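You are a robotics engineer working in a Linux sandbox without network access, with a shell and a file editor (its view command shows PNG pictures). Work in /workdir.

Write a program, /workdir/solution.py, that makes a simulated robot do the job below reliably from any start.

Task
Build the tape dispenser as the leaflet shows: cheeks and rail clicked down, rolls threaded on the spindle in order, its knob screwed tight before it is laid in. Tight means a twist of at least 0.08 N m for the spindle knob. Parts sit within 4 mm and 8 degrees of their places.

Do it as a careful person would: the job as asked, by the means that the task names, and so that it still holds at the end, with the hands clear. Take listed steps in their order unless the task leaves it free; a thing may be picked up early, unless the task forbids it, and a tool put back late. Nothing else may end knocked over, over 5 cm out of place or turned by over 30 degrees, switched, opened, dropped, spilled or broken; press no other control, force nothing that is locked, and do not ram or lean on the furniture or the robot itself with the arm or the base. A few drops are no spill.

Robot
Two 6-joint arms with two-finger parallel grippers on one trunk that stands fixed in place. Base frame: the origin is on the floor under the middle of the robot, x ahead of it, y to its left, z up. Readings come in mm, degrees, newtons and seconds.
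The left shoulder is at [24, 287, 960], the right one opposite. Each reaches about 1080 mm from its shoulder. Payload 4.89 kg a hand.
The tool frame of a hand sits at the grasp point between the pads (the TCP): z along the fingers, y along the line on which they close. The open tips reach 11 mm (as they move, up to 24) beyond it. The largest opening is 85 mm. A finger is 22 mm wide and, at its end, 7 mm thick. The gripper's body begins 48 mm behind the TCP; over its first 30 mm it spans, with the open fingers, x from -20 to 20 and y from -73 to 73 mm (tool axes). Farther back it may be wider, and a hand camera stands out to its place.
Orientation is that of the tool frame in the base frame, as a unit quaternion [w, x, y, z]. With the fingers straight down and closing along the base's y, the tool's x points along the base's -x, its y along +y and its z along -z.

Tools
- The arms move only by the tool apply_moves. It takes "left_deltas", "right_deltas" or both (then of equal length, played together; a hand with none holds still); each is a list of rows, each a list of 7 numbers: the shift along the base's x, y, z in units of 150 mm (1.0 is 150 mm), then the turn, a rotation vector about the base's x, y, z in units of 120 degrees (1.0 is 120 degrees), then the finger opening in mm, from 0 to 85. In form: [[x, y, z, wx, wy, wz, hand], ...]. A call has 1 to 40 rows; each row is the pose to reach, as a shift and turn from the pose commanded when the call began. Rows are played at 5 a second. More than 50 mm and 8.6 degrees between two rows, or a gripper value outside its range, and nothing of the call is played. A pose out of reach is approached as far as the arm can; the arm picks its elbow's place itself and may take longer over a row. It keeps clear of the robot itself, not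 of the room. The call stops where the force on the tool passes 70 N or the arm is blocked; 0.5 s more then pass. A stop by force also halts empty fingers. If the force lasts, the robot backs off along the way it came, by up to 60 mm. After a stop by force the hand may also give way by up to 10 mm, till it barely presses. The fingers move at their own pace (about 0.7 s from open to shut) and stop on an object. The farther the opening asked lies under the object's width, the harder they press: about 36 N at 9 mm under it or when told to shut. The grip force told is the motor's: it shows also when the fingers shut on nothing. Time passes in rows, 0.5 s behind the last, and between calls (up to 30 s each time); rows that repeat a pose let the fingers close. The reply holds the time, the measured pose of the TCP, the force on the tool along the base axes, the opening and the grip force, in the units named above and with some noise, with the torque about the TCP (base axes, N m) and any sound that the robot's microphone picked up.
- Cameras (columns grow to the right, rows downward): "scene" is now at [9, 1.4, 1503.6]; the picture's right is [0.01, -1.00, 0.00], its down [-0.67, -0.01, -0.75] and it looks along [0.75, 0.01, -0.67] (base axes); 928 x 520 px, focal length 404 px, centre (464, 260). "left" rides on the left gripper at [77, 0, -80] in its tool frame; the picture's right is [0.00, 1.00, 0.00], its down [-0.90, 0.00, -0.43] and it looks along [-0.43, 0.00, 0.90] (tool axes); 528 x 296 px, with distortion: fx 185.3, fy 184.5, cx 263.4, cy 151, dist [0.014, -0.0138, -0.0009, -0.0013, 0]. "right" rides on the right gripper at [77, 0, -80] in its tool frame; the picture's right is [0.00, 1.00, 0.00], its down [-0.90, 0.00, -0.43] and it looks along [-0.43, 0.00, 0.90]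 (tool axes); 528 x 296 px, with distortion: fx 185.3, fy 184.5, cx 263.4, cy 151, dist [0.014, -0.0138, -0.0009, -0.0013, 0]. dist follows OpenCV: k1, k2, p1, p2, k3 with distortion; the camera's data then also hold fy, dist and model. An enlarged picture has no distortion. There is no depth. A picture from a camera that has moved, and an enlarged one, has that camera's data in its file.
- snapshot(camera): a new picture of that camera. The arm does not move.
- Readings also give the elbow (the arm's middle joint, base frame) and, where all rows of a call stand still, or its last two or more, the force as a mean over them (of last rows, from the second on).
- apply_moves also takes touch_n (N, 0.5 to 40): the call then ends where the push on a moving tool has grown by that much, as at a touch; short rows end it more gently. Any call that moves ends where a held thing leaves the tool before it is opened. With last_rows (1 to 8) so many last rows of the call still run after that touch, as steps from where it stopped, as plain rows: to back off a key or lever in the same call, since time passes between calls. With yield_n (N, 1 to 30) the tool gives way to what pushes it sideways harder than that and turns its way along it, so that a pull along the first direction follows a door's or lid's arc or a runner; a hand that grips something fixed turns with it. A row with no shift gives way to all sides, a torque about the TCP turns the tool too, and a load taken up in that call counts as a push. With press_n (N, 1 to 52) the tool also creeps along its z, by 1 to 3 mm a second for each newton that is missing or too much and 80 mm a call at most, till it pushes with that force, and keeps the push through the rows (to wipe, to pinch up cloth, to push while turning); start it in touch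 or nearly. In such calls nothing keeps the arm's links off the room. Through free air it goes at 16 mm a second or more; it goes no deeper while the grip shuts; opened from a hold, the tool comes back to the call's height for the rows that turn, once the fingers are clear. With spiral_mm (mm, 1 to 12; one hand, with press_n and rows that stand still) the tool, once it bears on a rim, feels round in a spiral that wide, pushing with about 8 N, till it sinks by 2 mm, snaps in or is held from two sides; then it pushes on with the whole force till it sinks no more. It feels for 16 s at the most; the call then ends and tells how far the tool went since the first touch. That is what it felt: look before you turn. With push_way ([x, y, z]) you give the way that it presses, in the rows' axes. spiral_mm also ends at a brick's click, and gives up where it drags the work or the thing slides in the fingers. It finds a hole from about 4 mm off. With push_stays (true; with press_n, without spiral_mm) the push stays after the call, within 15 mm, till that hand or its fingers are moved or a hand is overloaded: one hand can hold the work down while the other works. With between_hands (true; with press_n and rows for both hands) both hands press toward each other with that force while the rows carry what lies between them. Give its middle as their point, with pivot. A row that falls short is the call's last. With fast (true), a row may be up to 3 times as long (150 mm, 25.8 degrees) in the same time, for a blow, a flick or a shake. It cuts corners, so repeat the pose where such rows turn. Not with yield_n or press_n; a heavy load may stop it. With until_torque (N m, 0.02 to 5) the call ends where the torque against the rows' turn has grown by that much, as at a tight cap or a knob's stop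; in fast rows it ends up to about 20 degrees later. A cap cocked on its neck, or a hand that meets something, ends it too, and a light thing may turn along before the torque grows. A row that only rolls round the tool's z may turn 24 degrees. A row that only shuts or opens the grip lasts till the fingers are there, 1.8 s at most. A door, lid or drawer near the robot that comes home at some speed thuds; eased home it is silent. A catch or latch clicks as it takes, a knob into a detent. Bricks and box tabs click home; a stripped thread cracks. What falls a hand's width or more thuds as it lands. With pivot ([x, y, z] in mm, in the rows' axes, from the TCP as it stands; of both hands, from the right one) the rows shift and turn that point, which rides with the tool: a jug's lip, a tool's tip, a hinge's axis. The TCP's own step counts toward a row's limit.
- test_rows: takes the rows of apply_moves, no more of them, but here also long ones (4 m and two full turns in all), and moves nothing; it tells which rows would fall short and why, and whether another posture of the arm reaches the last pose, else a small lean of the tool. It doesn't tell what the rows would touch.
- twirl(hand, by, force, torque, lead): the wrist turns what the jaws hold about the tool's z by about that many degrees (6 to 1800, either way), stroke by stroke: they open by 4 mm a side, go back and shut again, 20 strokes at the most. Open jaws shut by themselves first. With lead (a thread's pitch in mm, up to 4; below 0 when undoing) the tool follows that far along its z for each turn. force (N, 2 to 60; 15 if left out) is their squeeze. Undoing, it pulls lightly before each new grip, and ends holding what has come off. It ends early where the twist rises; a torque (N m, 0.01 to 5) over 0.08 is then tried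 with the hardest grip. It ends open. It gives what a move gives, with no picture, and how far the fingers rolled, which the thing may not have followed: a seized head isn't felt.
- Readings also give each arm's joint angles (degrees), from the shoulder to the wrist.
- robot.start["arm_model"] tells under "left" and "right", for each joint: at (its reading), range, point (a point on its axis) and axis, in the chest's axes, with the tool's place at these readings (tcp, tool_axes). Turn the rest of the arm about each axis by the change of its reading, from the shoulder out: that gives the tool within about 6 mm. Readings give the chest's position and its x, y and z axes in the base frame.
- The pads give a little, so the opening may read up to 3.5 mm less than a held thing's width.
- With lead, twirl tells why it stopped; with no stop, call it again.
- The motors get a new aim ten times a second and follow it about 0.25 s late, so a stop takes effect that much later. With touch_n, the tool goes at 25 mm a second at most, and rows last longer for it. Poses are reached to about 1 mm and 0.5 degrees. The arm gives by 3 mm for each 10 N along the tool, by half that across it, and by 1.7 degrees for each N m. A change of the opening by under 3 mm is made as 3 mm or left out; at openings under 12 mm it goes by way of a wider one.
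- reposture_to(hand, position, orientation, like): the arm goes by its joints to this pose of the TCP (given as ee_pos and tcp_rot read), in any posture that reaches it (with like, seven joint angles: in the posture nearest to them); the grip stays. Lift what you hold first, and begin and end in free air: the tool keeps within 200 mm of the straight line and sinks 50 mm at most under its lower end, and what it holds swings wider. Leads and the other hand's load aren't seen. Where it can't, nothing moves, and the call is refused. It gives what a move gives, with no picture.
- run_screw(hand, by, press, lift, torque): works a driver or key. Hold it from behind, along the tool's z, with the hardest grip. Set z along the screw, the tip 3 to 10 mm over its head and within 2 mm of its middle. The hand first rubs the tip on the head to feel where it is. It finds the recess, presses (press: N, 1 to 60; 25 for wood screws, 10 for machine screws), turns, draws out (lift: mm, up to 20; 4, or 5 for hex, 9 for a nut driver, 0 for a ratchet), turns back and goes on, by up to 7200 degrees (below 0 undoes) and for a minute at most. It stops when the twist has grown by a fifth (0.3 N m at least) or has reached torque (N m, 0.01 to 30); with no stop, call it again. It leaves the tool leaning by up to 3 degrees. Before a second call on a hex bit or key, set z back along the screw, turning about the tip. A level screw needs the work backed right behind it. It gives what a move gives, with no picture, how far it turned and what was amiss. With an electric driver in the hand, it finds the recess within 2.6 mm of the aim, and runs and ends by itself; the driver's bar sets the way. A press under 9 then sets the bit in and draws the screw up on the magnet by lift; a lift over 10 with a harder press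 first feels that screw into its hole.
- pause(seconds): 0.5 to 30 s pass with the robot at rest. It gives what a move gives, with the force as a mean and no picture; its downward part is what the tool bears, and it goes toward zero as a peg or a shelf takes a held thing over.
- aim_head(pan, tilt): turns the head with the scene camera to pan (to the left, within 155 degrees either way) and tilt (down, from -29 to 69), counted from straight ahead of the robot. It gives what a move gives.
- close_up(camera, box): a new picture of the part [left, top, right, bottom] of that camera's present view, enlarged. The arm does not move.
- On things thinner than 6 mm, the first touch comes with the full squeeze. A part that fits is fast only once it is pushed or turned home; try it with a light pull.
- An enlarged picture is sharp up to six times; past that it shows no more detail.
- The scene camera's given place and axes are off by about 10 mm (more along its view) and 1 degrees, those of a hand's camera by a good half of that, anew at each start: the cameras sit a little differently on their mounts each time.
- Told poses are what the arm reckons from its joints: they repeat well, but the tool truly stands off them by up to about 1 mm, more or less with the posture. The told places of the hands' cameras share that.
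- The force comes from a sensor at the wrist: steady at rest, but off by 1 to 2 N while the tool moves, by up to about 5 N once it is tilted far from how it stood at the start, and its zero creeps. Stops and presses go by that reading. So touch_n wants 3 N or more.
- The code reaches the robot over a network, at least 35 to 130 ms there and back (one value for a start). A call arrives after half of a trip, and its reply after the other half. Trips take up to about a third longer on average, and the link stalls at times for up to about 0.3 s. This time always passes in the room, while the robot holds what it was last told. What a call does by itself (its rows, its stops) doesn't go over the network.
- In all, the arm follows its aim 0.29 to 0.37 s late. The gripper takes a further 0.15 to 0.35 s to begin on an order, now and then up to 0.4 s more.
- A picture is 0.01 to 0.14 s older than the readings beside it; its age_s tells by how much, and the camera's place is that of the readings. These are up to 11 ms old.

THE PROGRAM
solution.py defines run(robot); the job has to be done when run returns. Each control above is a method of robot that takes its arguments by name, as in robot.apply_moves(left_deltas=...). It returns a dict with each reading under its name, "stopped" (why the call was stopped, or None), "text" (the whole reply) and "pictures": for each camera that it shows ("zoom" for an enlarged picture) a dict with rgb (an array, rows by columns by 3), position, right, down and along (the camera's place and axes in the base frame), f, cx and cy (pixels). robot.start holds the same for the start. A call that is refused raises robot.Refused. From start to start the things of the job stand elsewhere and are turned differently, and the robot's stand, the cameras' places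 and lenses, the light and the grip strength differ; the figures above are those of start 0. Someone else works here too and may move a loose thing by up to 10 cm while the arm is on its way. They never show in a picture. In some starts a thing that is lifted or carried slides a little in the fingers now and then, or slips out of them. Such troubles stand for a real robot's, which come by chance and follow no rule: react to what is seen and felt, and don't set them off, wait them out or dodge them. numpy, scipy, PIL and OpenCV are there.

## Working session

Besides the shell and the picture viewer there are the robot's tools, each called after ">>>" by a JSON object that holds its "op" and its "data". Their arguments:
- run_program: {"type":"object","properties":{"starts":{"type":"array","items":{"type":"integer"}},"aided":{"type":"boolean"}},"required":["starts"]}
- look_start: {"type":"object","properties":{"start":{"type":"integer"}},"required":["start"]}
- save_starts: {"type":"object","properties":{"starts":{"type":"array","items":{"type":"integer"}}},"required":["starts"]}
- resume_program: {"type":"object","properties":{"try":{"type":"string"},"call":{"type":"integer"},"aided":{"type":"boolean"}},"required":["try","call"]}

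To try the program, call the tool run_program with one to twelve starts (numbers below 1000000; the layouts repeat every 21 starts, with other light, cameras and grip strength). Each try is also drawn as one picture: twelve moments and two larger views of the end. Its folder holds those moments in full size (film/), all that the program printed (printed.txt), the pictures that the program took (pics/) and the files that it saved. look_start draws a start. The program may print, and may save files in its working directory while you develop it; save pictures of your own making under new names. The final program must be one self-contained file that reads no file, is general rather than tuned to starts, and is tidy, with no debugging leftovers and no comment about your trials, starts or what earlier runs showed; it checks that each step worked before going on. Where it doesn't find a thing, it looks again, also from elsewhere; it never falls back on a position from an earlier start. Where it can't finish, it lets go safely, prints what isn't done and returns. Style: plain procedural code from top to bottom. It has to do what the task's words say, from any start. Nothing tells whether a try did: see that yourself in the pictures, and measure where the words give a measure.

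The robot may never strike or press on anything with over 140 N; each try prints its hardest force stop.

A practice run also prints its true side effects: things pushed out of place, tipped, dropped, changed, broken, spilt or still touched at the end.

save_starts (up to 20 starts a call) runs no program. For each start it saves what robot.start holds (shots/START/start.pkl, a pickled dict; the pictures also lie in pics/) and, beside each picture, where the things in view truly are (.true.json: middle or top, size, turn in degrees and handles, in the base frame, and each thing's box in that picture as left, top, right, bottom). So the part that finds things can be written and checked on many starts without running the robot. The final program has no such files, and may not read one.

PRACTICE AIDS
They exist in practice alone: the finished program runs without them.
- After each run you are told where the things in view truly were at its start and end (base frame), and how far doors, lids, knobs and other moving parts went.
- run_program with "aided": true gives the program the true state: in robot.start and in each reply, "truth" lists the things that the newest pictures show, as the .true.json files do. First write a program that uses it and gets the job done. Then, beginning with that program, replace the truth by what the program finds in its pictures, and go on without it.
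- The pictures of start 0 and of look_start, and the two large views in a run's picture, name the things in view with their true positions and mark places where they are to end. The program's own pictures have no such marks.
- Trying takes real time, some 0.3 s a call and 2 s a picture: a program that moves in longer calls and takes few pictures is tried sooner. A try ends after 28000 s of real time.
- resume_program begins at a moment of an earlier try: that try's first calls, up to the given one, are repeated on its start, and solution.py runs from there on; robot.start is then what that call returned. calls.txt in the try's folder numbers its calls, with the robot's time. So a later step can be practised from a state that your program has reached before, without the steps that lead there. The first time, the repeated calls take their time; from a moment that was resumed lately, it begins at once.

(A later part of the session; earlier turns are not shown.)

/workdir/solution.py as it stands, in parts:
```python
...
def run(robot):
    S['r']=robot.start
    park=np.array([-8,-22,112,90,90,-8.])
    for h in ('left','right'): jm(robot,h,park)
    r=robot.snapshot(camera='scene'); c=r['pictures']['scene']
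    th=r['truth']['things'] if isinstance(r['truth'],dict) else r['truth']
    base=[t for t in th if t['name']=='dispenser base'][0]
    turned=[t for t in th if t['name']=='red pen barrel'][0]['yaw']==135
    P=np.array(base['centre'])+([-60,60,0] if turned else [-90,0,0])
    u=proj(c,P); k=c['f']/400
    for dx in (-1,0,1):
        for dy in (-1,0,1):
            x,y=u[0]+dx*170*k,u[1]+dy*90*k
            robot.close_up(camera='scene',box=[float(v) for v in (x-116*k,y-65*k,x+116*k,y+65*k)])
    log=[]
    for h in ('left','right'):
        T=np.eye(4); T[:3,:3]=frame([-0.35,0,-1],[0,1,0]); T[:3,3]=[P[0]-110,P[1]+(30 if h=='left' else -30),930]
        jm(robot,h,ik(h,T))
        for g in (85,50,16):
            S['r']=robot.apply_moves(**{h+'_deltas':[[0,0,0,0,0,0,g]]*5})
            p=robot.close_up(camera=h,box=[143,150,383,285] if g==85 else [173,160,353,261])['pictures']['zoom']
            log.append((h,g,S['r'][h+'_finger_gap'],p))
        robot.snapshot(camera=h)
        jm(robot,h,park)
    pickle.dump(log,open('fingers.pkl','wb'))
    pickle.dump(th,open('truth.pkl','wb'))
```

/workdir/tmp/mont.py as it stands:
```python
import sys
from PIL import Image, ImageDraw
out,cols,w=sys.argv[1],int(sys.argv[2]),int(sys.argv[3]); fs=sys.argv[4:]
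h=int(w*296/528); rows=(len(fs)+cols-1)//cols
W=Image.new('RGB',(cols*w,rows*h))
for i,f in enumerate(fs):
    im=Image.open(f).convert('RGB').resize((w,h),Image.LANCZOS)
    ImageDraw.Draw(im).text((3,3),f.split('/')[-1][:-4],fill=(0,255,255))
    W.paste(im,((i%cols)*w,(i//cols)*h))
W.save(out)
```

>>> {"op": "run_program", "data": {"starts": [10,11,12,13,14,15,16,17,18,19], "aided": true}}

```text
start 10: the program crashed; ended at 11 s after 3 calls; force stops 0; side effects: none; picture: runs/007_start10/film.png
truly, at the start (base frame, mm): dispenser base middle [864.0, 41.0, 755.0], turned 166.0 degrees; tape spindle middle [700.0, -244.0, 809.0], turned -19.0 degrees; pink tape roll middle [776.0, -248.0, 747.0], turned 81.0 degrees; orange tape roll middle [777.0, -76.0, 747.0], turned 163.0 degrees; yellow tape roll middle [936.0, -232.0, 747.0], turned -74.0 degrees; green tape roll middle [853.0, -215.0, 747.0], turned -14.0 degrees; teal tape roll middle [931.0, -82.0, 747.0], turned 89.0 degrees; purple tape roll middle [694.0, -39.0, 747.0], turned -144.0 degrees; dispenser cheek middle [679.0, 59.0, 747.0], turned -146.0 degrees; dispenser cheek middle [953.0, 274.0, 747.0], turned -124.0 degrees; tape rail middle [732.0, 186.0, 747.0], turned 66.0 degrees; spindle knob middle [709.0, -141.0, 756.0], turned 15.0 degrees; red pen barrel middle [755.0, 350.0, 805.0], turned 180.0 degrees; blue pen barrel middle [755.0, 400.0, 805.0], turned 180.0 degrees; green ink cartridge middle [705.0, 350.0, 775.0], turned 180.0 degrees; red ink cartridge middle [705.0, 400.0, 775.0], turned 180.0 degrees
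truly, at the end (base frame, mm): dispenser base middle [864.0, 41.0, 755.0], turned 166.0 degrees; tape spindle middle [700.0, -244.0, 809.0], turned -19.0 degrees; pink tape roll middle [776.0, -248.0, 747.0], turned 81.0 degrees; orange tape roll middle [777.0, -76.0, 747.0], turned 163.0 degrees; yellow tape roll middle [936.0, -232.0, 747.0], turned -74.0 degrees; green tape roll middle [853.0, -215.0, 747.0], turned -14.0 degrees; teal tape roll middle [931.0, -82.0, 747.0], turned 89.0 degrees; purple tape roll middle [694.0, -39.0, 747.0], turned -144.0 degrees; dispenser cheek middle [679.0, 59.0, 747.0], turned -146.0 degrees; dispenser cheek middle [953.0, 274.0, 747.0], turned -124.0 degrees; tape rail middle [732.0, 186.0, 747.0], turned 66.0 degrees; spindle knob middle [709.0, -141.0, 756.0], turned 15.0 degrees; green ink cartridge middle [705.0, 350.0, 775.0], turned 180.0 degrees
Traceback (most recent call last):
  File "solution.py", line 75, in run
    turned=[t for t in th if t['name']=='red pen barrel'][0]['yaw']==135
           ~~~~~~~~~~~~~~~~~~~~~~~~~~~~~~~~~~~~~~~~~~~~~~^^^
IndexError: list index out of range

start 11: the program crashed; ended at 11 s after 3 calls; force stops 0; side effects: none; picture: runs/007_start11/film.png
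truly, at the start (base frame, mm): dispenser base middle [899.0, -15.0, 755.0], turned -101.0 degrees; tape spindle middle [775.0, -110.0, 809.0], turned -101.0 degrees; pink tape roll middle [713.0, -14.0, 747.0], turned -58.0 degrees; orange tape roll middle [913.0, -183.0, 747.0], turned -11.0 degrees; yellow tape roll middle [936.0, -271.0, 747.0], turned -153.0 degrees; green tape roll middle [797.0, -215.0, 747.0], turned 155.0 degrees; teal tape roll middle [831.0, -291.0, 747.0], turned 123.0 degrees; purple tape roll middle [682.0, -249.0, 747.0], turned 83.0 degrees; dispenser cheek middle [837.0, 154.0, 747.0], turned -153.0 degrees; dispenser cheek middle [931.0, 232.0, 747.0], turned 69.0 degrees; tape rail middle [685.0, 84.0, 747.0], turned -56.0 degrees; spindle knob middle [787.0, 77.0, 756.0], turned -1.0 degrees; red pen barrel middle [755.0, 300.0, 805.0], turned 180.0 degrees; green ink cartridge middle [705.0, 300.0, 775.0], turned 180.0 degrees; blue pen barrel middle [755.0, 350.0, 805.0], turned 180.0 degrees; red ink cartridge middle [705.0, 350.0, 775.0], turned 180.0 degrees
truly, at the end (base frame, mm): dispenser base middle [899.0, -15.0, 755.0], turned -101.0 degrees; tape spindle middle [775.0, -110.0, 809.0], turned -101.0 degrees; pink tape roll middle [713.0, -14.0, 747.0], turned -58.0 degrees; orange tape roll middle [913.0, -183.0, 747.0], turned -11.0 degrees; yellow tape roll middle [936.0, -271.0, 747.0], turned -153.0 degrees; green tape roll middle [797.0, -215.0, 747.0], turned 155.0 degrees; teal tape roll middle [831.0, -291.0, 747.0], turned 123.0 degrees; purple tape roll middle [682.0, -249.0, 747.0], turned 83.0 degrees; dispenser cheek middle [837.0, 154.0, 747.0], turned -153.0 degrees; dispenser cheek middle [931.0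, 232.0, 747.0], turned 69.0 degrees; tape rail middle [685.0, 84.0, 747.0], turned -56.0 degrees; spindle knob middle [787.0, 77.0, 756.0], turned -1.0 degrees; red ink cartridge middle [705.0, 350.0, 775.0], turned 180.0 degrees; green ink cartridge middle [705.0, 300.0, 775.0], turned 180.0 degrees
Traceback (most recent call last):
  File "solution.py", line 75, in run
    turned=[t for t in th if t['name']=='red pen barrel'][0]['yaw']==135
           ~~~~~~~~~~~~~~~~~~~~~~~~~~~~~~~~~~~~~~~~~~~~~~^^^
IndexError: list index out of range

start 12: the program crashed; ended at 11 s after 3 calls; force stops 0; side effects: none; picture: runs/007_start12/film.png
truly, at the start (base frame, mm): dispenser base middle [900.0, 60.0, 755.0], turned -90.0 degrees; tape spindle middle [793.0, 36.0, 809.0], turned 77.0 degrees; pink tape roll middle [825.0, -189.0, 747.0], turned 172.0 degrees; orange tape roll middle [788.0, 114.0, 747.0], turned -163.0 degrees; yellow tape roll middle [1071.0, -214.0, 747.0], turned -162.0 degrees; green tape roll middle [696.0, -143.0, 747.0], turned -128.0 degrees; teal tape roll middle [676.0, 52.0, 747.0], turned -20.0 degrees; purple tape roll middle [902.0, -119.0, 747.0], turned -9.0 degrees; dispenser cheek middle [798.0, -54.0, 747.0], turned 150.0 degrees; dispenser cheek middle [689.0, 305.0, 747.0], turned -58.0 degrees; tape rail middle [882.0, 228.0, 747.0], turned 8.0 degrees; spindle knob middle [759.0, 189.0, 756.0], turned 170.0 degrees; blue pen barrel middle [755.0, 450.0, 805.0], turned 180.0 degrees; red pen barrel middle [755.0, 400.0, 805.0], turned 180.0 degrees; green pen barrel middle [755.0, 500.0, 805.0], turned 180.0 degrees; red ink cartridge middle [705.0, 450.0, 775.0], turned 180.0 degrees
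truly, at the end (base frame, mm): dispenser base middle [900.0, 60.0, 755.0], turned -90.0 degrees; tape spindle middle [793.0, 36.0, 809.0], turned 77.0 degrees; pink tape roll middle [825.0, -189.0, 747.0], turned 172.0 degrees; orange tape roll middle [788.0, 114.0, 747.0], turned -163.0 degrees; yellow tape roll middle [1071.0, -214.0, 747.0], turned -162.0 degrees; green tape roll middle [696.0, -143.0, 747.0], turned -128.0 degrees; teal tape roll middle [676.0, 52.0, 747.0], turned -20.0 degrees; purple tape roll middle [902.0, -119.0, 747.0], turned -9.0 degrees; dispenser cheek middle [798.0, -54.0, 747.0], turned 150.0 degrees; dispenser cheek middle [689.0, 305.0, 747.0], turned -58.0 degrees; tape rail middle [882.0, 228.0, 747.0], turned 8.0 degrees; spindle knob middle [759.0, 189.0, 756.0], turned 170.0 degrees
Traceback (most recent call last):
  File "solution.py", line 75, in run
    turned=[t for t in th if t['name']=='red pen barrel'][0]['yaw']==135
           ~~~~~~~~~~~~~~~~~~~~~~~~~~~~~~~~~~~~~~~~~~~~~~^^^
IndexError: list index out of range

start 13: the program crashed; ended at 12 s after 3 calls; force stops 0; side effects: none; picture: runs/007_start13/film.png
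truly, at the start (base frame, mm): dispenser base middle [636.0, 66.0, 755.0], turned 46.0 degrees; tape spindle middle [450.0, 129.0, 809.0], turned 138.0 degrees; pink tape roll middle [517.0, -110.0, 747.0], turned -50.0 degrees; orange tape roll middle [366.0, -72.0, 747.0], turned 88.0 degrees; yellow tape roll middle [408.0, -140.0, 747.0], turned 48.0 degrees; green tape roll middle [320.0, -13.0, 747.0], turned -156.0 degrees; teal tape roll middle [536.0, -228.0, 747.0], turned 60.0 degrees; purple tape roll middle [788.0, 173.0, 747.0], turned -16.0 degrees; dispenser cheek middle [470.0, 37.0, 747.0], turned -145.0 degrees; dispenser cheek middle [571.0, 223.0, 747.0], turned 127.0 degrees; tape rail middle [670.0, 236.0, 747.0], turned 45.0 degrees; spindle knob middle [441.0, -42.0, 756.0], turned -135.0 degrees; red pen barrel middle [781.0, 350.0, 805.0], turned 135.0 degrees; leaflet middle [768.0, -97.0, 873.0], turned -135.0 degrees; blue pen barrel middle [817.0, 385.0, 805.0], turned 135.0 degrees; green ink cartridge middle [746.0, 385.0, 775.0], turned 135.0 degrees
truly, at the end (base frame, mm): dispenser base middle [636.0, 66.0, 755.0], turned 46.0 degrees; tape spindle middle [450.0, 129.0, 809.0], turned 138.0 degrees; pink tape roll middle [517.0, -110.0, 747.0], turned -50.0 degrees; orange tape roll middle [366.0, -72.0, 747.0], turned 88.0 degrees; yellow tape roll middle [408.0, -140.0, 747.0], turned 48.0 degrees; green tape roll middle [320.0, -13.0, 747.0], turned -156.0 degrees; teal tape roll middle [536.0, -228.0, 747.0], turned 60.0 degrees; purple tape roll middle [788.0, 173.0, 747.0], turned -16.0 degrees; dispenser cheek middle [470.0, 37.0, 747.0], turned -145.0 degrees; dispenser cheek middle [571.0, 223.0, 747.0], turned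 127.0 degrees; tape rail middle [670.0, 236.0, 747.0], turned 45.0 degrees; spindle knob middle [441.0, -42.0, 756.0], turned -135.0 degrees
Traceback (most recent call last):
  File "solution.py", line 75, in run
    turned=[t for t in th if t['name']=='red pen barrel'][0]['yaw']==135
           ~~~~~~~~~~~~~~~~~~~~~~~~~~~~~~~~~~~~~~~~~~~~~~^^^
IndexError: list index out of range

start 14: the program crashed; ended at 12 s after 3 calls; force stops 0; side effects: none; picture: runs/007_start14/film.png
truly, at the start (base frame, mm): dispenser base middle [900.0, 70.0, 755.0], turned -93.0 degrees; tape spindle middle [728.0, 102.0, 809.0], turned 65.0 degrees; pink tape roll middle [838.0, -81.0, 747.0], turned 173.0 degrees; orange tape roll middle [700.0, -190.0, 747.0], turned -173.0 degrees; yellow tape roll middle [918.0, -174.0, 747.0], turned -132.0 degrees; green tape roll middle [745.0, 200.0, 747.0], turned 112.0 degrees; teal tape roll middle [788.0, -164.0, 747.0], turned -166.0 degrees; purple tape roll middle [704.0, 21.0, 747.0], turned 13.0 degrees; dispenser cheek middle [722.0, -84.0, 747.0], turned 8.0 degrees; dispenser cheek middle [737.0, 288.0, 747.0], turned 61.0 degrees; tape rail middle [853.0, 309.0, 747.0], turned -28.0 degrees; spindle knob middle [788.0, 2.0, 756.0], turned -112.0 degrees; red pen barrel middle [755.0, 400.0, 805.0], turned 180.0 degrees; green ink cartridge middle [705.0, 400.0, 775.0], turned 180.0 degrees; blue pen barrel middle [755.0, 450.0, 805.0], turned 180.0 degrees; red ink cartridge middle [705.0, 450.0, 775.0], turned 180.0 degrees
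truly, at the end (base frame, mm): dispenser base middle [900.0, 70.0, 755.0], turned -93.0 degrees; tape spindle middle [728.0, 102.0, 809.0], turned 65.0 degrees; pink tape roll middle [838.0, -81.0, 747.0], turned 173.0 degrees; orange tape roll middle [700.0, -190.0, 747.0], turned -173.0 degrees; yellow tape roll middle [918.0, -174.0, 747.0], turned -132.0 degrees; green tape roll middle [745.0, 200.0, 747.0], turned 112.0 degrees; teal tape roll middle [788.0, -164.0, 747.0], turned -166.0 degrees; purple tape roll middle [704.0, 21.0, 747.0], turned 13.0 degrees; dispenser cheek middle [722.0, -84.0, 747.0], turned 8.0 degrees; dispenser cheek middle [737.0, 288.0, 747.0], turned 61.0 degrees; tape rail middle [853.0, 309.0, 747.0], turned -28.0 degrees; spindle knob middle [788.0, 2.0, 756.0], turned -112.0 degrees
Traceback (most recent call last):
  File "solution.py", line 75, in run
    turned=[t for t in th if t['name']=='red pen barrel'][0]['yaw']==135
           ~~~~~~~~~~~~~~~~~~~~~~~~~~~~~~~~~~~~~~~~~~~~~~^^^
IndexError: list index out of range

start 15: the program crashed; ended at 12 s after 3 calls; force stops 0; side effects: none; picture: runs/007_start15/film.png
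truly, at the start (base frame, mm): dispenser base middle [900.0, 60.0, 755.0], turned -90.0 degrees; tape spindle middle [812.0, 258.0, 809.0], turned -103.0 degrees; pink tape roll middle [839.0, -184.0, 747.0], turned 66.0 degrees; orange tape roll middle [683.0, -39.0, 747.0], turned 90.0 degrees; yellow tape roll middle [780.0, -106.0, 747.0], turned -140.0 degrees; green tape roll middle [753.0, -185.0, 747.0], turned -134.0 degrees; teal tape roll middle [796.0, -19.0, 747.0], turned -39.0 degrees; purple tape roll middle [909.0, -106.0, 747.0], turned -58.0 degrees; dispenser cheek middle [923.0, 243.0, 747.0], turned -146.0 degrees; dispenser cheek middle [839.0, 353.0, 747.0], turned 122.0 degrees; tape rail middle [934.0, 348.0, 747.0], turned -111.0 degrees; spindle knob middle [782.0, 88.0, 756.0], turned -48.0 degrees; red pen barrel middle [755.0, 400.0, 805.0], turned 180.0 degrees; blue pen barrel middle [755.0, 450.0, 805.0], turned 180.0 degrees; green ink cartridge middle [705.0, 400.0, 775.0], turned 180.0 degrees; red ink cartridge middle [705.0, 450.0, 775.0], turned 180.0 degrees
truly, at the end (base frame, mm): dispenser base middle [900.0, 60.0, 755.0], turned -90.0 degrees; tape spindle middle [812.0, 258.0, 809.0], turned -103.0 degrees; pink tape roll middle [839.0, -184.0, 747.0], turned 66.0 degrees; orange tape roll middle [683.0, -39.0, 747.0], turned 90.0 degrees; yellow tape roll middle [780.0, -106.0, 747.0], turned -140.0 degrees; green tape roll middle [753.0, -185.0, 747.0], turned -134.0 degrees; teal tape roll middle [796.0, -19.0, 747.0], turned -39.0 degrees; purple tape roll middle [909.0, -106.0, 747.0], turned -58.0 degrees; dispenser cheek middle [923.0, 243.0, 747.0], turned -146.0 degrees; dispenser cheek middle [839.0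, 353.0, 747.0], turned 122.0 degrees; tape rail middle [934.0, 348.0, 747.0], turned -111.0 degrees; spindle knob middle [782.0, 88.0, 756.0], turned -48.0 degrees
Traceback (most recent call last):
  File "solution.py", line 75, in run
    turned=[t for t in th if t['name']=='red pen barrel'][0]['yaw']==135
           ~~~~~~~~~~~~~~~~~~~~~~~~~~~~~~~~~~~~~~~~~~~~~~^^^
IndexError: list index out of range

start 16: the program crashed; ended at 11 s after 3 calls; force stops 0; side effects: none; picture: runs/007_start16/film.png
truly, at the start (base frame, mm): dispenser base middle [901.0, 101.0, 755.0], turned -93.0 degrees; tape spindle middle [762.0, 146.0, 809.0], turned 107.0 degrees; pink tape roll middle [778.0, -74.0, 747.0], turned -11.0 degrees; orange tape roll middle [676.0, -41.0, 747.0], turned -59.0 degrees; yellow tape roll middle [931.0, -152.0, 747.0], turned 74.0 degrees; green tape roll middle [776.0, 59.0, 747.0], turned 44.0 degrees; teal tape roll middle [674.0, 50.0, 747.0], turned 167.0 degrees; purple tape roll middle [924.0, -68.0, 747.0], turned -158.0 degrees; dispenser cheek middle [919.0, 262.0, 747.0], turned 159.0 degrees; dispenser cheek middle [820.0, 248.0, 747.0], turned 168.0 degrees; tape rail middle [741.0, 344.0, 747.0], turned -72.0 degrees; spindle knob middle [847.0, -167.0, 756.0], turned 93.0 degrees; red pen barrel middle [755.0, 450.0, 805.0], turned 180.0 degrees; blue pen barrel middle [755.0, 500.0, 805.0], turned 180.0 degrees; green ink cartridge middle [705.0, 450.0, 775.0], turned 180.0 degrees; green pen barrel middle [755.0, 550.0, 805.0], turned 180.0 degrees
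truly, at the end (base frame, mm): dispenser base middle [901.0, 101.0, 755.0], turned -93.0 degrees; tape spindle middle [762.0, 146.0, 809.0], turned 107.0 degrees; pink tape roll middle [778.0, -74.0, 747.0], turned -11.0 degrees; orange tape roll middle [676.0, -41.0, 747.0], turned -59.0 degrees; yellow tape roll middle [931.0, -152.0, 747.0], turned 74.0 degrees; green tape roll middle [776.0, 59.0, 747.0], turned 44.0 degrees; teal tape roll middle [674.0, 50.0, 747.0], turned 167.0 degrees; purple tape roll middle [924.0, -68.0, 747.0], turned -158.0 degrees; dispenser cheek middle [919.0, 262.0, 747.0], turned 159.0 degrees; dispenser cheek middle [820.0, 248.0, 747.0], turned 168.0 degrees; tape rail middle [741.0, 344.0, 747.0], turned -72.0 degrees; spindle knob middle [847.0, -167.0, 756.0], turned 93.0 degrees
Traceback (most recent call last):
  File "solution.py", line 75, in run
    turned=[t for t in th if t['name']=='red pen barrel'][0]['yaw']==135
           ~~~~~~~~~~~~~~~~~~~~~~~~~~~~~~~~~~~~~~~~~~~~~~^^^
IndexError: list index out of range

start 17: the program crashed; ended at 12 s after 3 calls; force stops 0; side effects: none; picture: runs/007_start17/film.png
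truly, at the start (base frame, mm): dispenser base middle [950.0, -40.0, 755.0], turned -90.0 degrees; tape spindle middle [720.0, 10.0, 809.0], turned 49.0 degrees; pink tape roll middle [742.0, -67.0, 747.0], turned -150.0 degrees; orange tape roll middle [828.0, -170.0, 747.0], turned 134.0 degrees; yellow tape roll middle [955.0, -291.0, 747.0], turned -109.0 degrees; green tape roll middle [866.0, -67.0, 747.0], turned -85.0 degrees; teal tape roll middle [841.0, -285.0, 747.0], turned 69.0 degrees; purple tape roll middle [729.0, -253.0, 747.0], turned -87.0 degrees; dispenser cheek middle [904.0, 107.0, 747.0], turned 126.0 degrees; dispenser cheek middle [925.0, 216.0, 747.0], turned 73.0 degrees; tape rail middle [763.0, 130.0, 747.0], turned 74.0 degrees; spindle knob middle [802.0, 18.0, 756.0], turned 25.0 degrees; green ink cartridge middle [755.0, 300.0, 775.0], turned 180.0 degrees; red pen barrel middle [805.0, 300.0, 805.0], turned 180.0 degrees; red ink cartridge middle [755.0, 350.0, 775.0], turned 180.0 degrees; blue pen barrel middle [805.0, 350.0, 805.0], turned 180.0 degrees
truly, at the end (base frame, mm): dispenser base middle [950.0, -40.0, 755.0], turned -90.0 degrees; tape spindle middle [720.0, 10.0, 809.0], turned 49.0 degrees; pink tape roll middle [742.0, -67.0, 747.0], turned -150.0 degrees; orange tape roll middle [828.0, -170.0, 747.0], turned 134.0 degrees; yellow tape roll middle [955.0, -291.0, 747.0], turned -109.0 degrees; green tape roll middle [866.0, -67.0, 747.0], turned -85.0 degrees; teal tape roll middle [841.0, -285.0, 747.0], turned 69.0 degrees; purple tape roll middle [729.0, -253.0, 747.0], turned -87.0 degrees; dispenser cheek middle [904.0, 107.0, 747.0], turned 126.0 degrees; dispenser cheek middle [925.0, 216.0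, 747.0], turned 73.0 degrees; tape rail middle [763.0, 130.0, 747.0], turned 74.0 degrees; spindle knob middle [802.0, 18.0, 756.0], turned 25.0 degrees
Traceback (most recent call last):
  File "solution.py", line 75, in run
    turned=[t for t in th if t['name']=='red pen barrel'][0]['yaw']==135
           ~~~~~~~~~~~~~~~~~~~~~~~~~~~~~~~~~~~~~~~~~~~~~~^^^
IndexError: list index out of range

start 18: the program crashed; ended at 11 s after 3 calls; force stops 0; side effects: none; picture: runs/007_start18/film.png
truly, at the start (base frame, mm): dispenser base middle [658.0, 77.0, 755.0], turned -134.0 degrees; tape spindle middle [608.0, 163.0, 809.0], turned -156.0 degrees; pink tape roll middle [411.0, 21.0, 747.0], turned 149.0 degrees; orange tape roll middle [574.0, -211.0, 747.0], turned 76.0 degrees; yellow tape roll middle [464.0, -72.0, 747.0], turned -123.0 degrees; green tape roll middle [541.0, -10.0, 747.0], turned -118.0 degrees; teal tape roll middle [500.0, 144.0, 747.0], turned -130.0 degrees; purple tape roll middle [478.0, 58.0, 747.0], turned -77.0 degrees; dispenser cheek middle [644.0, 310.0, 747.0], turned 153.0 degrees; dispenser cheek middle [530.0, 244.0, 747.0], turned -119.0 degrees; tape rail middle [830.0, 319.0, 747.0], turned -126.0 degrees; spindle knob middle [778.0, 181.0, 756.0], turned -92.0 degrees; red pen barrel middle [781.0, 421.0, 805.0], turned 135.0 degrees; green ink cartridge middle [746.0, 456.0, 775.0], turned 135.0 degrees; blue pen barrel middle [817.0, 456.0, 805.0], turned 135.0 degrees; leaflet middle [789.0, -29.0, 873.0], turned -136.0 degrees
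truly, at the end (base frame, mm): dispenser base middle [658.0, 77.0, 755.0], turned -134.0 degrees; tape spindle middle [608.0, 163.0, 809.0], turned -156.0 degrees; pink tape roll middle [411.0, 21.0, 747.0], turned 149.0 degrees; orange tape roll middle [574.0, -211.0, 747.0], turned 76.0 degrees; yellow tape roll middle [464.0, -72.0, 747.0], turned -123.0 degrees; green tape roll middle [541.0, -10.0, 747.0], turned -118.0 degrees; teal tape roll middle [500.0, 144.0, 747.0], turned -130.0 degrees; purple tape roll middle [478.0, 58.0, 747.0], turned -77.0 degrees; dispenser cheek middle [644.0, 310.0, 747.0], turned 153.0 degrees; dispenser cheek middle [530.0, 244.0, 747.0], turned -119.0 degrees; tape rail middle [830.0, 319.0, 747.0], turned -126.0 degrees; spindle knob middle [778.0, 181.0, 756.0], turned -92.0 degrees
Traceback (most recent call last):
  File "solution.py", line 75, in run
    turned=[t for t in th if t['name']=='red pen barrel'][0]['yaw']==135
           ~~~~~~~~~~~~~~~~~~~~~~~~~~~~~~~~~~~~~~~~~~~~~~^^^
IndexError: list index out of range

start 19: the program crashed; ended at 11 s after 3 calls; force stops 0; side effects: none; picture: runs/007_start19/film.png
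truly, at the start (base frame, mm): dispenser base middle [767.0, 10.0, 755.0], turned 36.0 degrees; tape spindle middle [628.0, -70.0, 809.0], turned 3.0 degrees; pink tape roll middle [524.0, -115.0, 747.0], turned -48.0 degrees; orange tape roll middle [404.0, -76.0, 747.0], turned -125.0 degrees; yellow tape roll middle [567.0, -225.0, 747.0], turned -136.0 degrees; green tape roll middle [482.0, -19.0, 747.0], turned -139.0 degrees; teal tape roll middle [597.0, 116.0, 747.0], turned -45.0 degrees; purple tape roll middle [622.0, -167.0, 747.0], turned -95.0 degrees; dispenser cheek middle [590.0, 14.0, 747.0], turned -172.0 degrees; dispenser cheek middle [669.0, 193.0, 747.0], turned 142.0 degrees; tape rail middle [678.0, 88.0, 747.0], turned 66.0 degrees; spindle knob middle [560.0, -30.0, 756.0], turned 54.0 degrees; red pen barrel middle [852.0, 279.0, 805.0], turned 135.0 degrees; green ink cartridge middle [817.0, 315.0, 775.0], turned 135.0 degrees; blue pen barrel middle [887.0, 315.0, 805.0], turned 135.0 degrees; red ink cartridge middle [852.0, 350.0, 775.0], turned 135.0 degrees
truly, at the end (base frame, mm): dispenser base middle [767.0, 10.0, 755.0], turned 36.0 degrees; tape spindle middle [628.0, -70.0, 809.0], turned 3.0 degrees; pink tape roll middle [524.0, -115.0, 747.0], turned -48.0 degrees; orange tape roll middle [404.0, -76.0, 747.0], turned -125.0 degrees; yellow tape roll middle [567.0, -225.0, 747.0], turned -136.0 degrees; green tape roll middle [482.0, -19.0, 747.0], turned -139.0 degrees; teal tape roll middle [597.0, 116.0, 747.0], turned -45.0 degrees; purple tape roll middle [622.0, -167.0, 747.0], turned -95.0 degrees; dispenser cheek middle [590.0, 14.0, 747.0], turned -172.0 degrees; dispenser cheek middle [669.0, 193.0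, 747.0], turned 142.0 degrees; tape rail middle [678.0, 88.0, 747.0], turned 66.0 degrees; spindle knob middle [560.0, -30.0, 756.0], turned 54.0 degrees
Traceback (most recent call last):
  File "solution.py", line 75, in run
    turned=[t for t in th if t['name']=='red pen barrel'][0]['yaw']==135
           ~~~~~~~~~~~~~~~~~~~~~~~~~~~~~~~~~~~~~~~~~~~~~~^^^
IndexError: list index out of range
```

```bash
cd /workdir; rm -rf runs/006_* runs/007_*; python3 - <<'EOF'
s=open('solution.py').read()
s=s.replace("""turned=[t for t in th if t['name']=='red pen barrel'][0]['yaw']==135""","""turned=robot.start['head pan, tilt'][1]>48""")
s=s.replace("box=[float(v) for v in (x-116*k,y-65*k,x+116*k,y+65*k)]","box=[float(v) for v in (x-116*k,max(0,y-65*k),x+116*k,min(519,y+65*k))]")
open('solution.py','w').write(s)
EOF
```

```text
(no output)
```

>>> {"op": "run_program", "data": {"starts": [19], "aided": true}}

```text
start 19: the program ran to its end; ended at 48 s after 30 calls; force stops 0; side effects: none; picture: runs/008_start19/film.png
truly, at the start (base frame, mm): dispenser base middle [767.0, 10.0, 755.0], turned 36.0 degrees; tape spindle middle [628.0, -70.0, 809.0], turned 3.0 degrees; pink tape roll middle [524.0, -115.0, 747.0], turned -48.0 degrees; orange tape roll middle [404.0, -76.0, 747.0], turned -125.0 degrees; yellow tape roll middle [567.0, -225.0, 747.0], turned -136.0 degrees; green tape roll middle [482.0, -19.0, 747.0], turned -139.0 degrees; teal tape roll middle [597.0, 116.0, 747.0], turned -45.0 degrees; purple tape roll middle [622.0, -167.0, 747.0], turned -95.0 degrees; dispenser cheek middle [590.0, 14.0, 747.0], turned -172.0 degrees; dispenser cheek middle [669.0, 193.0, 747.0], turned 142.0 degrees; tape rail middle [678.0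, 88.0, 747.0], turned 66.0 degrees; spindle knob middle [560.0, -30.0, 756.0], turned 54.0 degrees; red pen barrel middle [852.0, 279.0, 805.0], turned 135.0 degrees; green ink cartridge middle [817.0, 315.0, 775.0], turned 135.0 degrees; blue pen barrel middle [887.0, 315.0, 805.0], turned 135.0 degrees; red ink cartridge middle [852.0, 350.0, 775.0], turned 135.0 degrees
truly, at the end (base frame, mm): dispenser base middle [767.0, 10.0, 755.0], turned 36.0 degrees; tape spindle middle [628.0, -70.0, 809.0], turned 3.0 degrees; pink tape roll middle [524.0, -115.0, 747.0], turned -48.0 degrees; orange tape roll middle [404.0, -76.0, 747.0], turned -125.0 degrees; yellow tape roll middle [567.0, -225.0, 747.0], turned -136.0 degrees; green tape roll middle [482.0, -19.0, 747.0], turned -139.0 degrees; teal tape roll middle [597.0, 116.0, 747.0], turned -45.0 degrees; purple tape roll middle [622.0, -167.0, 747.0], turned -95.0 degrees; dispenser cheek middle [590.0, 14.0, 747.0], turned -172.0 degrees; dispenser cheek middle [669.0, 193.0, 747.0], turned 142.0 degrees; tape rail middle [678.0, 88.0, 747.0], turned 66.0 degrees; spindle knob middle [560.0, -30.0, 756.0], turned 54.0 degrees
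```

```bash
cd /workdir; d=$(ls -d runs/*start19 | tail -1); ls $d $d/pics | grep -v json | tr '\n' ' '; python3 tmp/mont.py tmp/m.png 3 528 $(ls $d/pics/*.png | tail -8)
```

```text
runs/008_start19: calls.txt film film.png fingers.pkl pics printed.txt solution.py truth.pkl  runs/008_start19/pics: 000_left.png 000_right.png 000_scene.png 005_scene.png 006_zoom.png 007_zoom.png 008_zoom.png 009_zoom.png 010_zoom.png 011_zoom.png 012_zoom.png 013_zoom.png 014_zoom.png 018_zoom.png 020_zoom.png 023_zoom.png 024_left.png 030_zoom.png 032_zoom.png 035_zoom.png 036_right.png 
```

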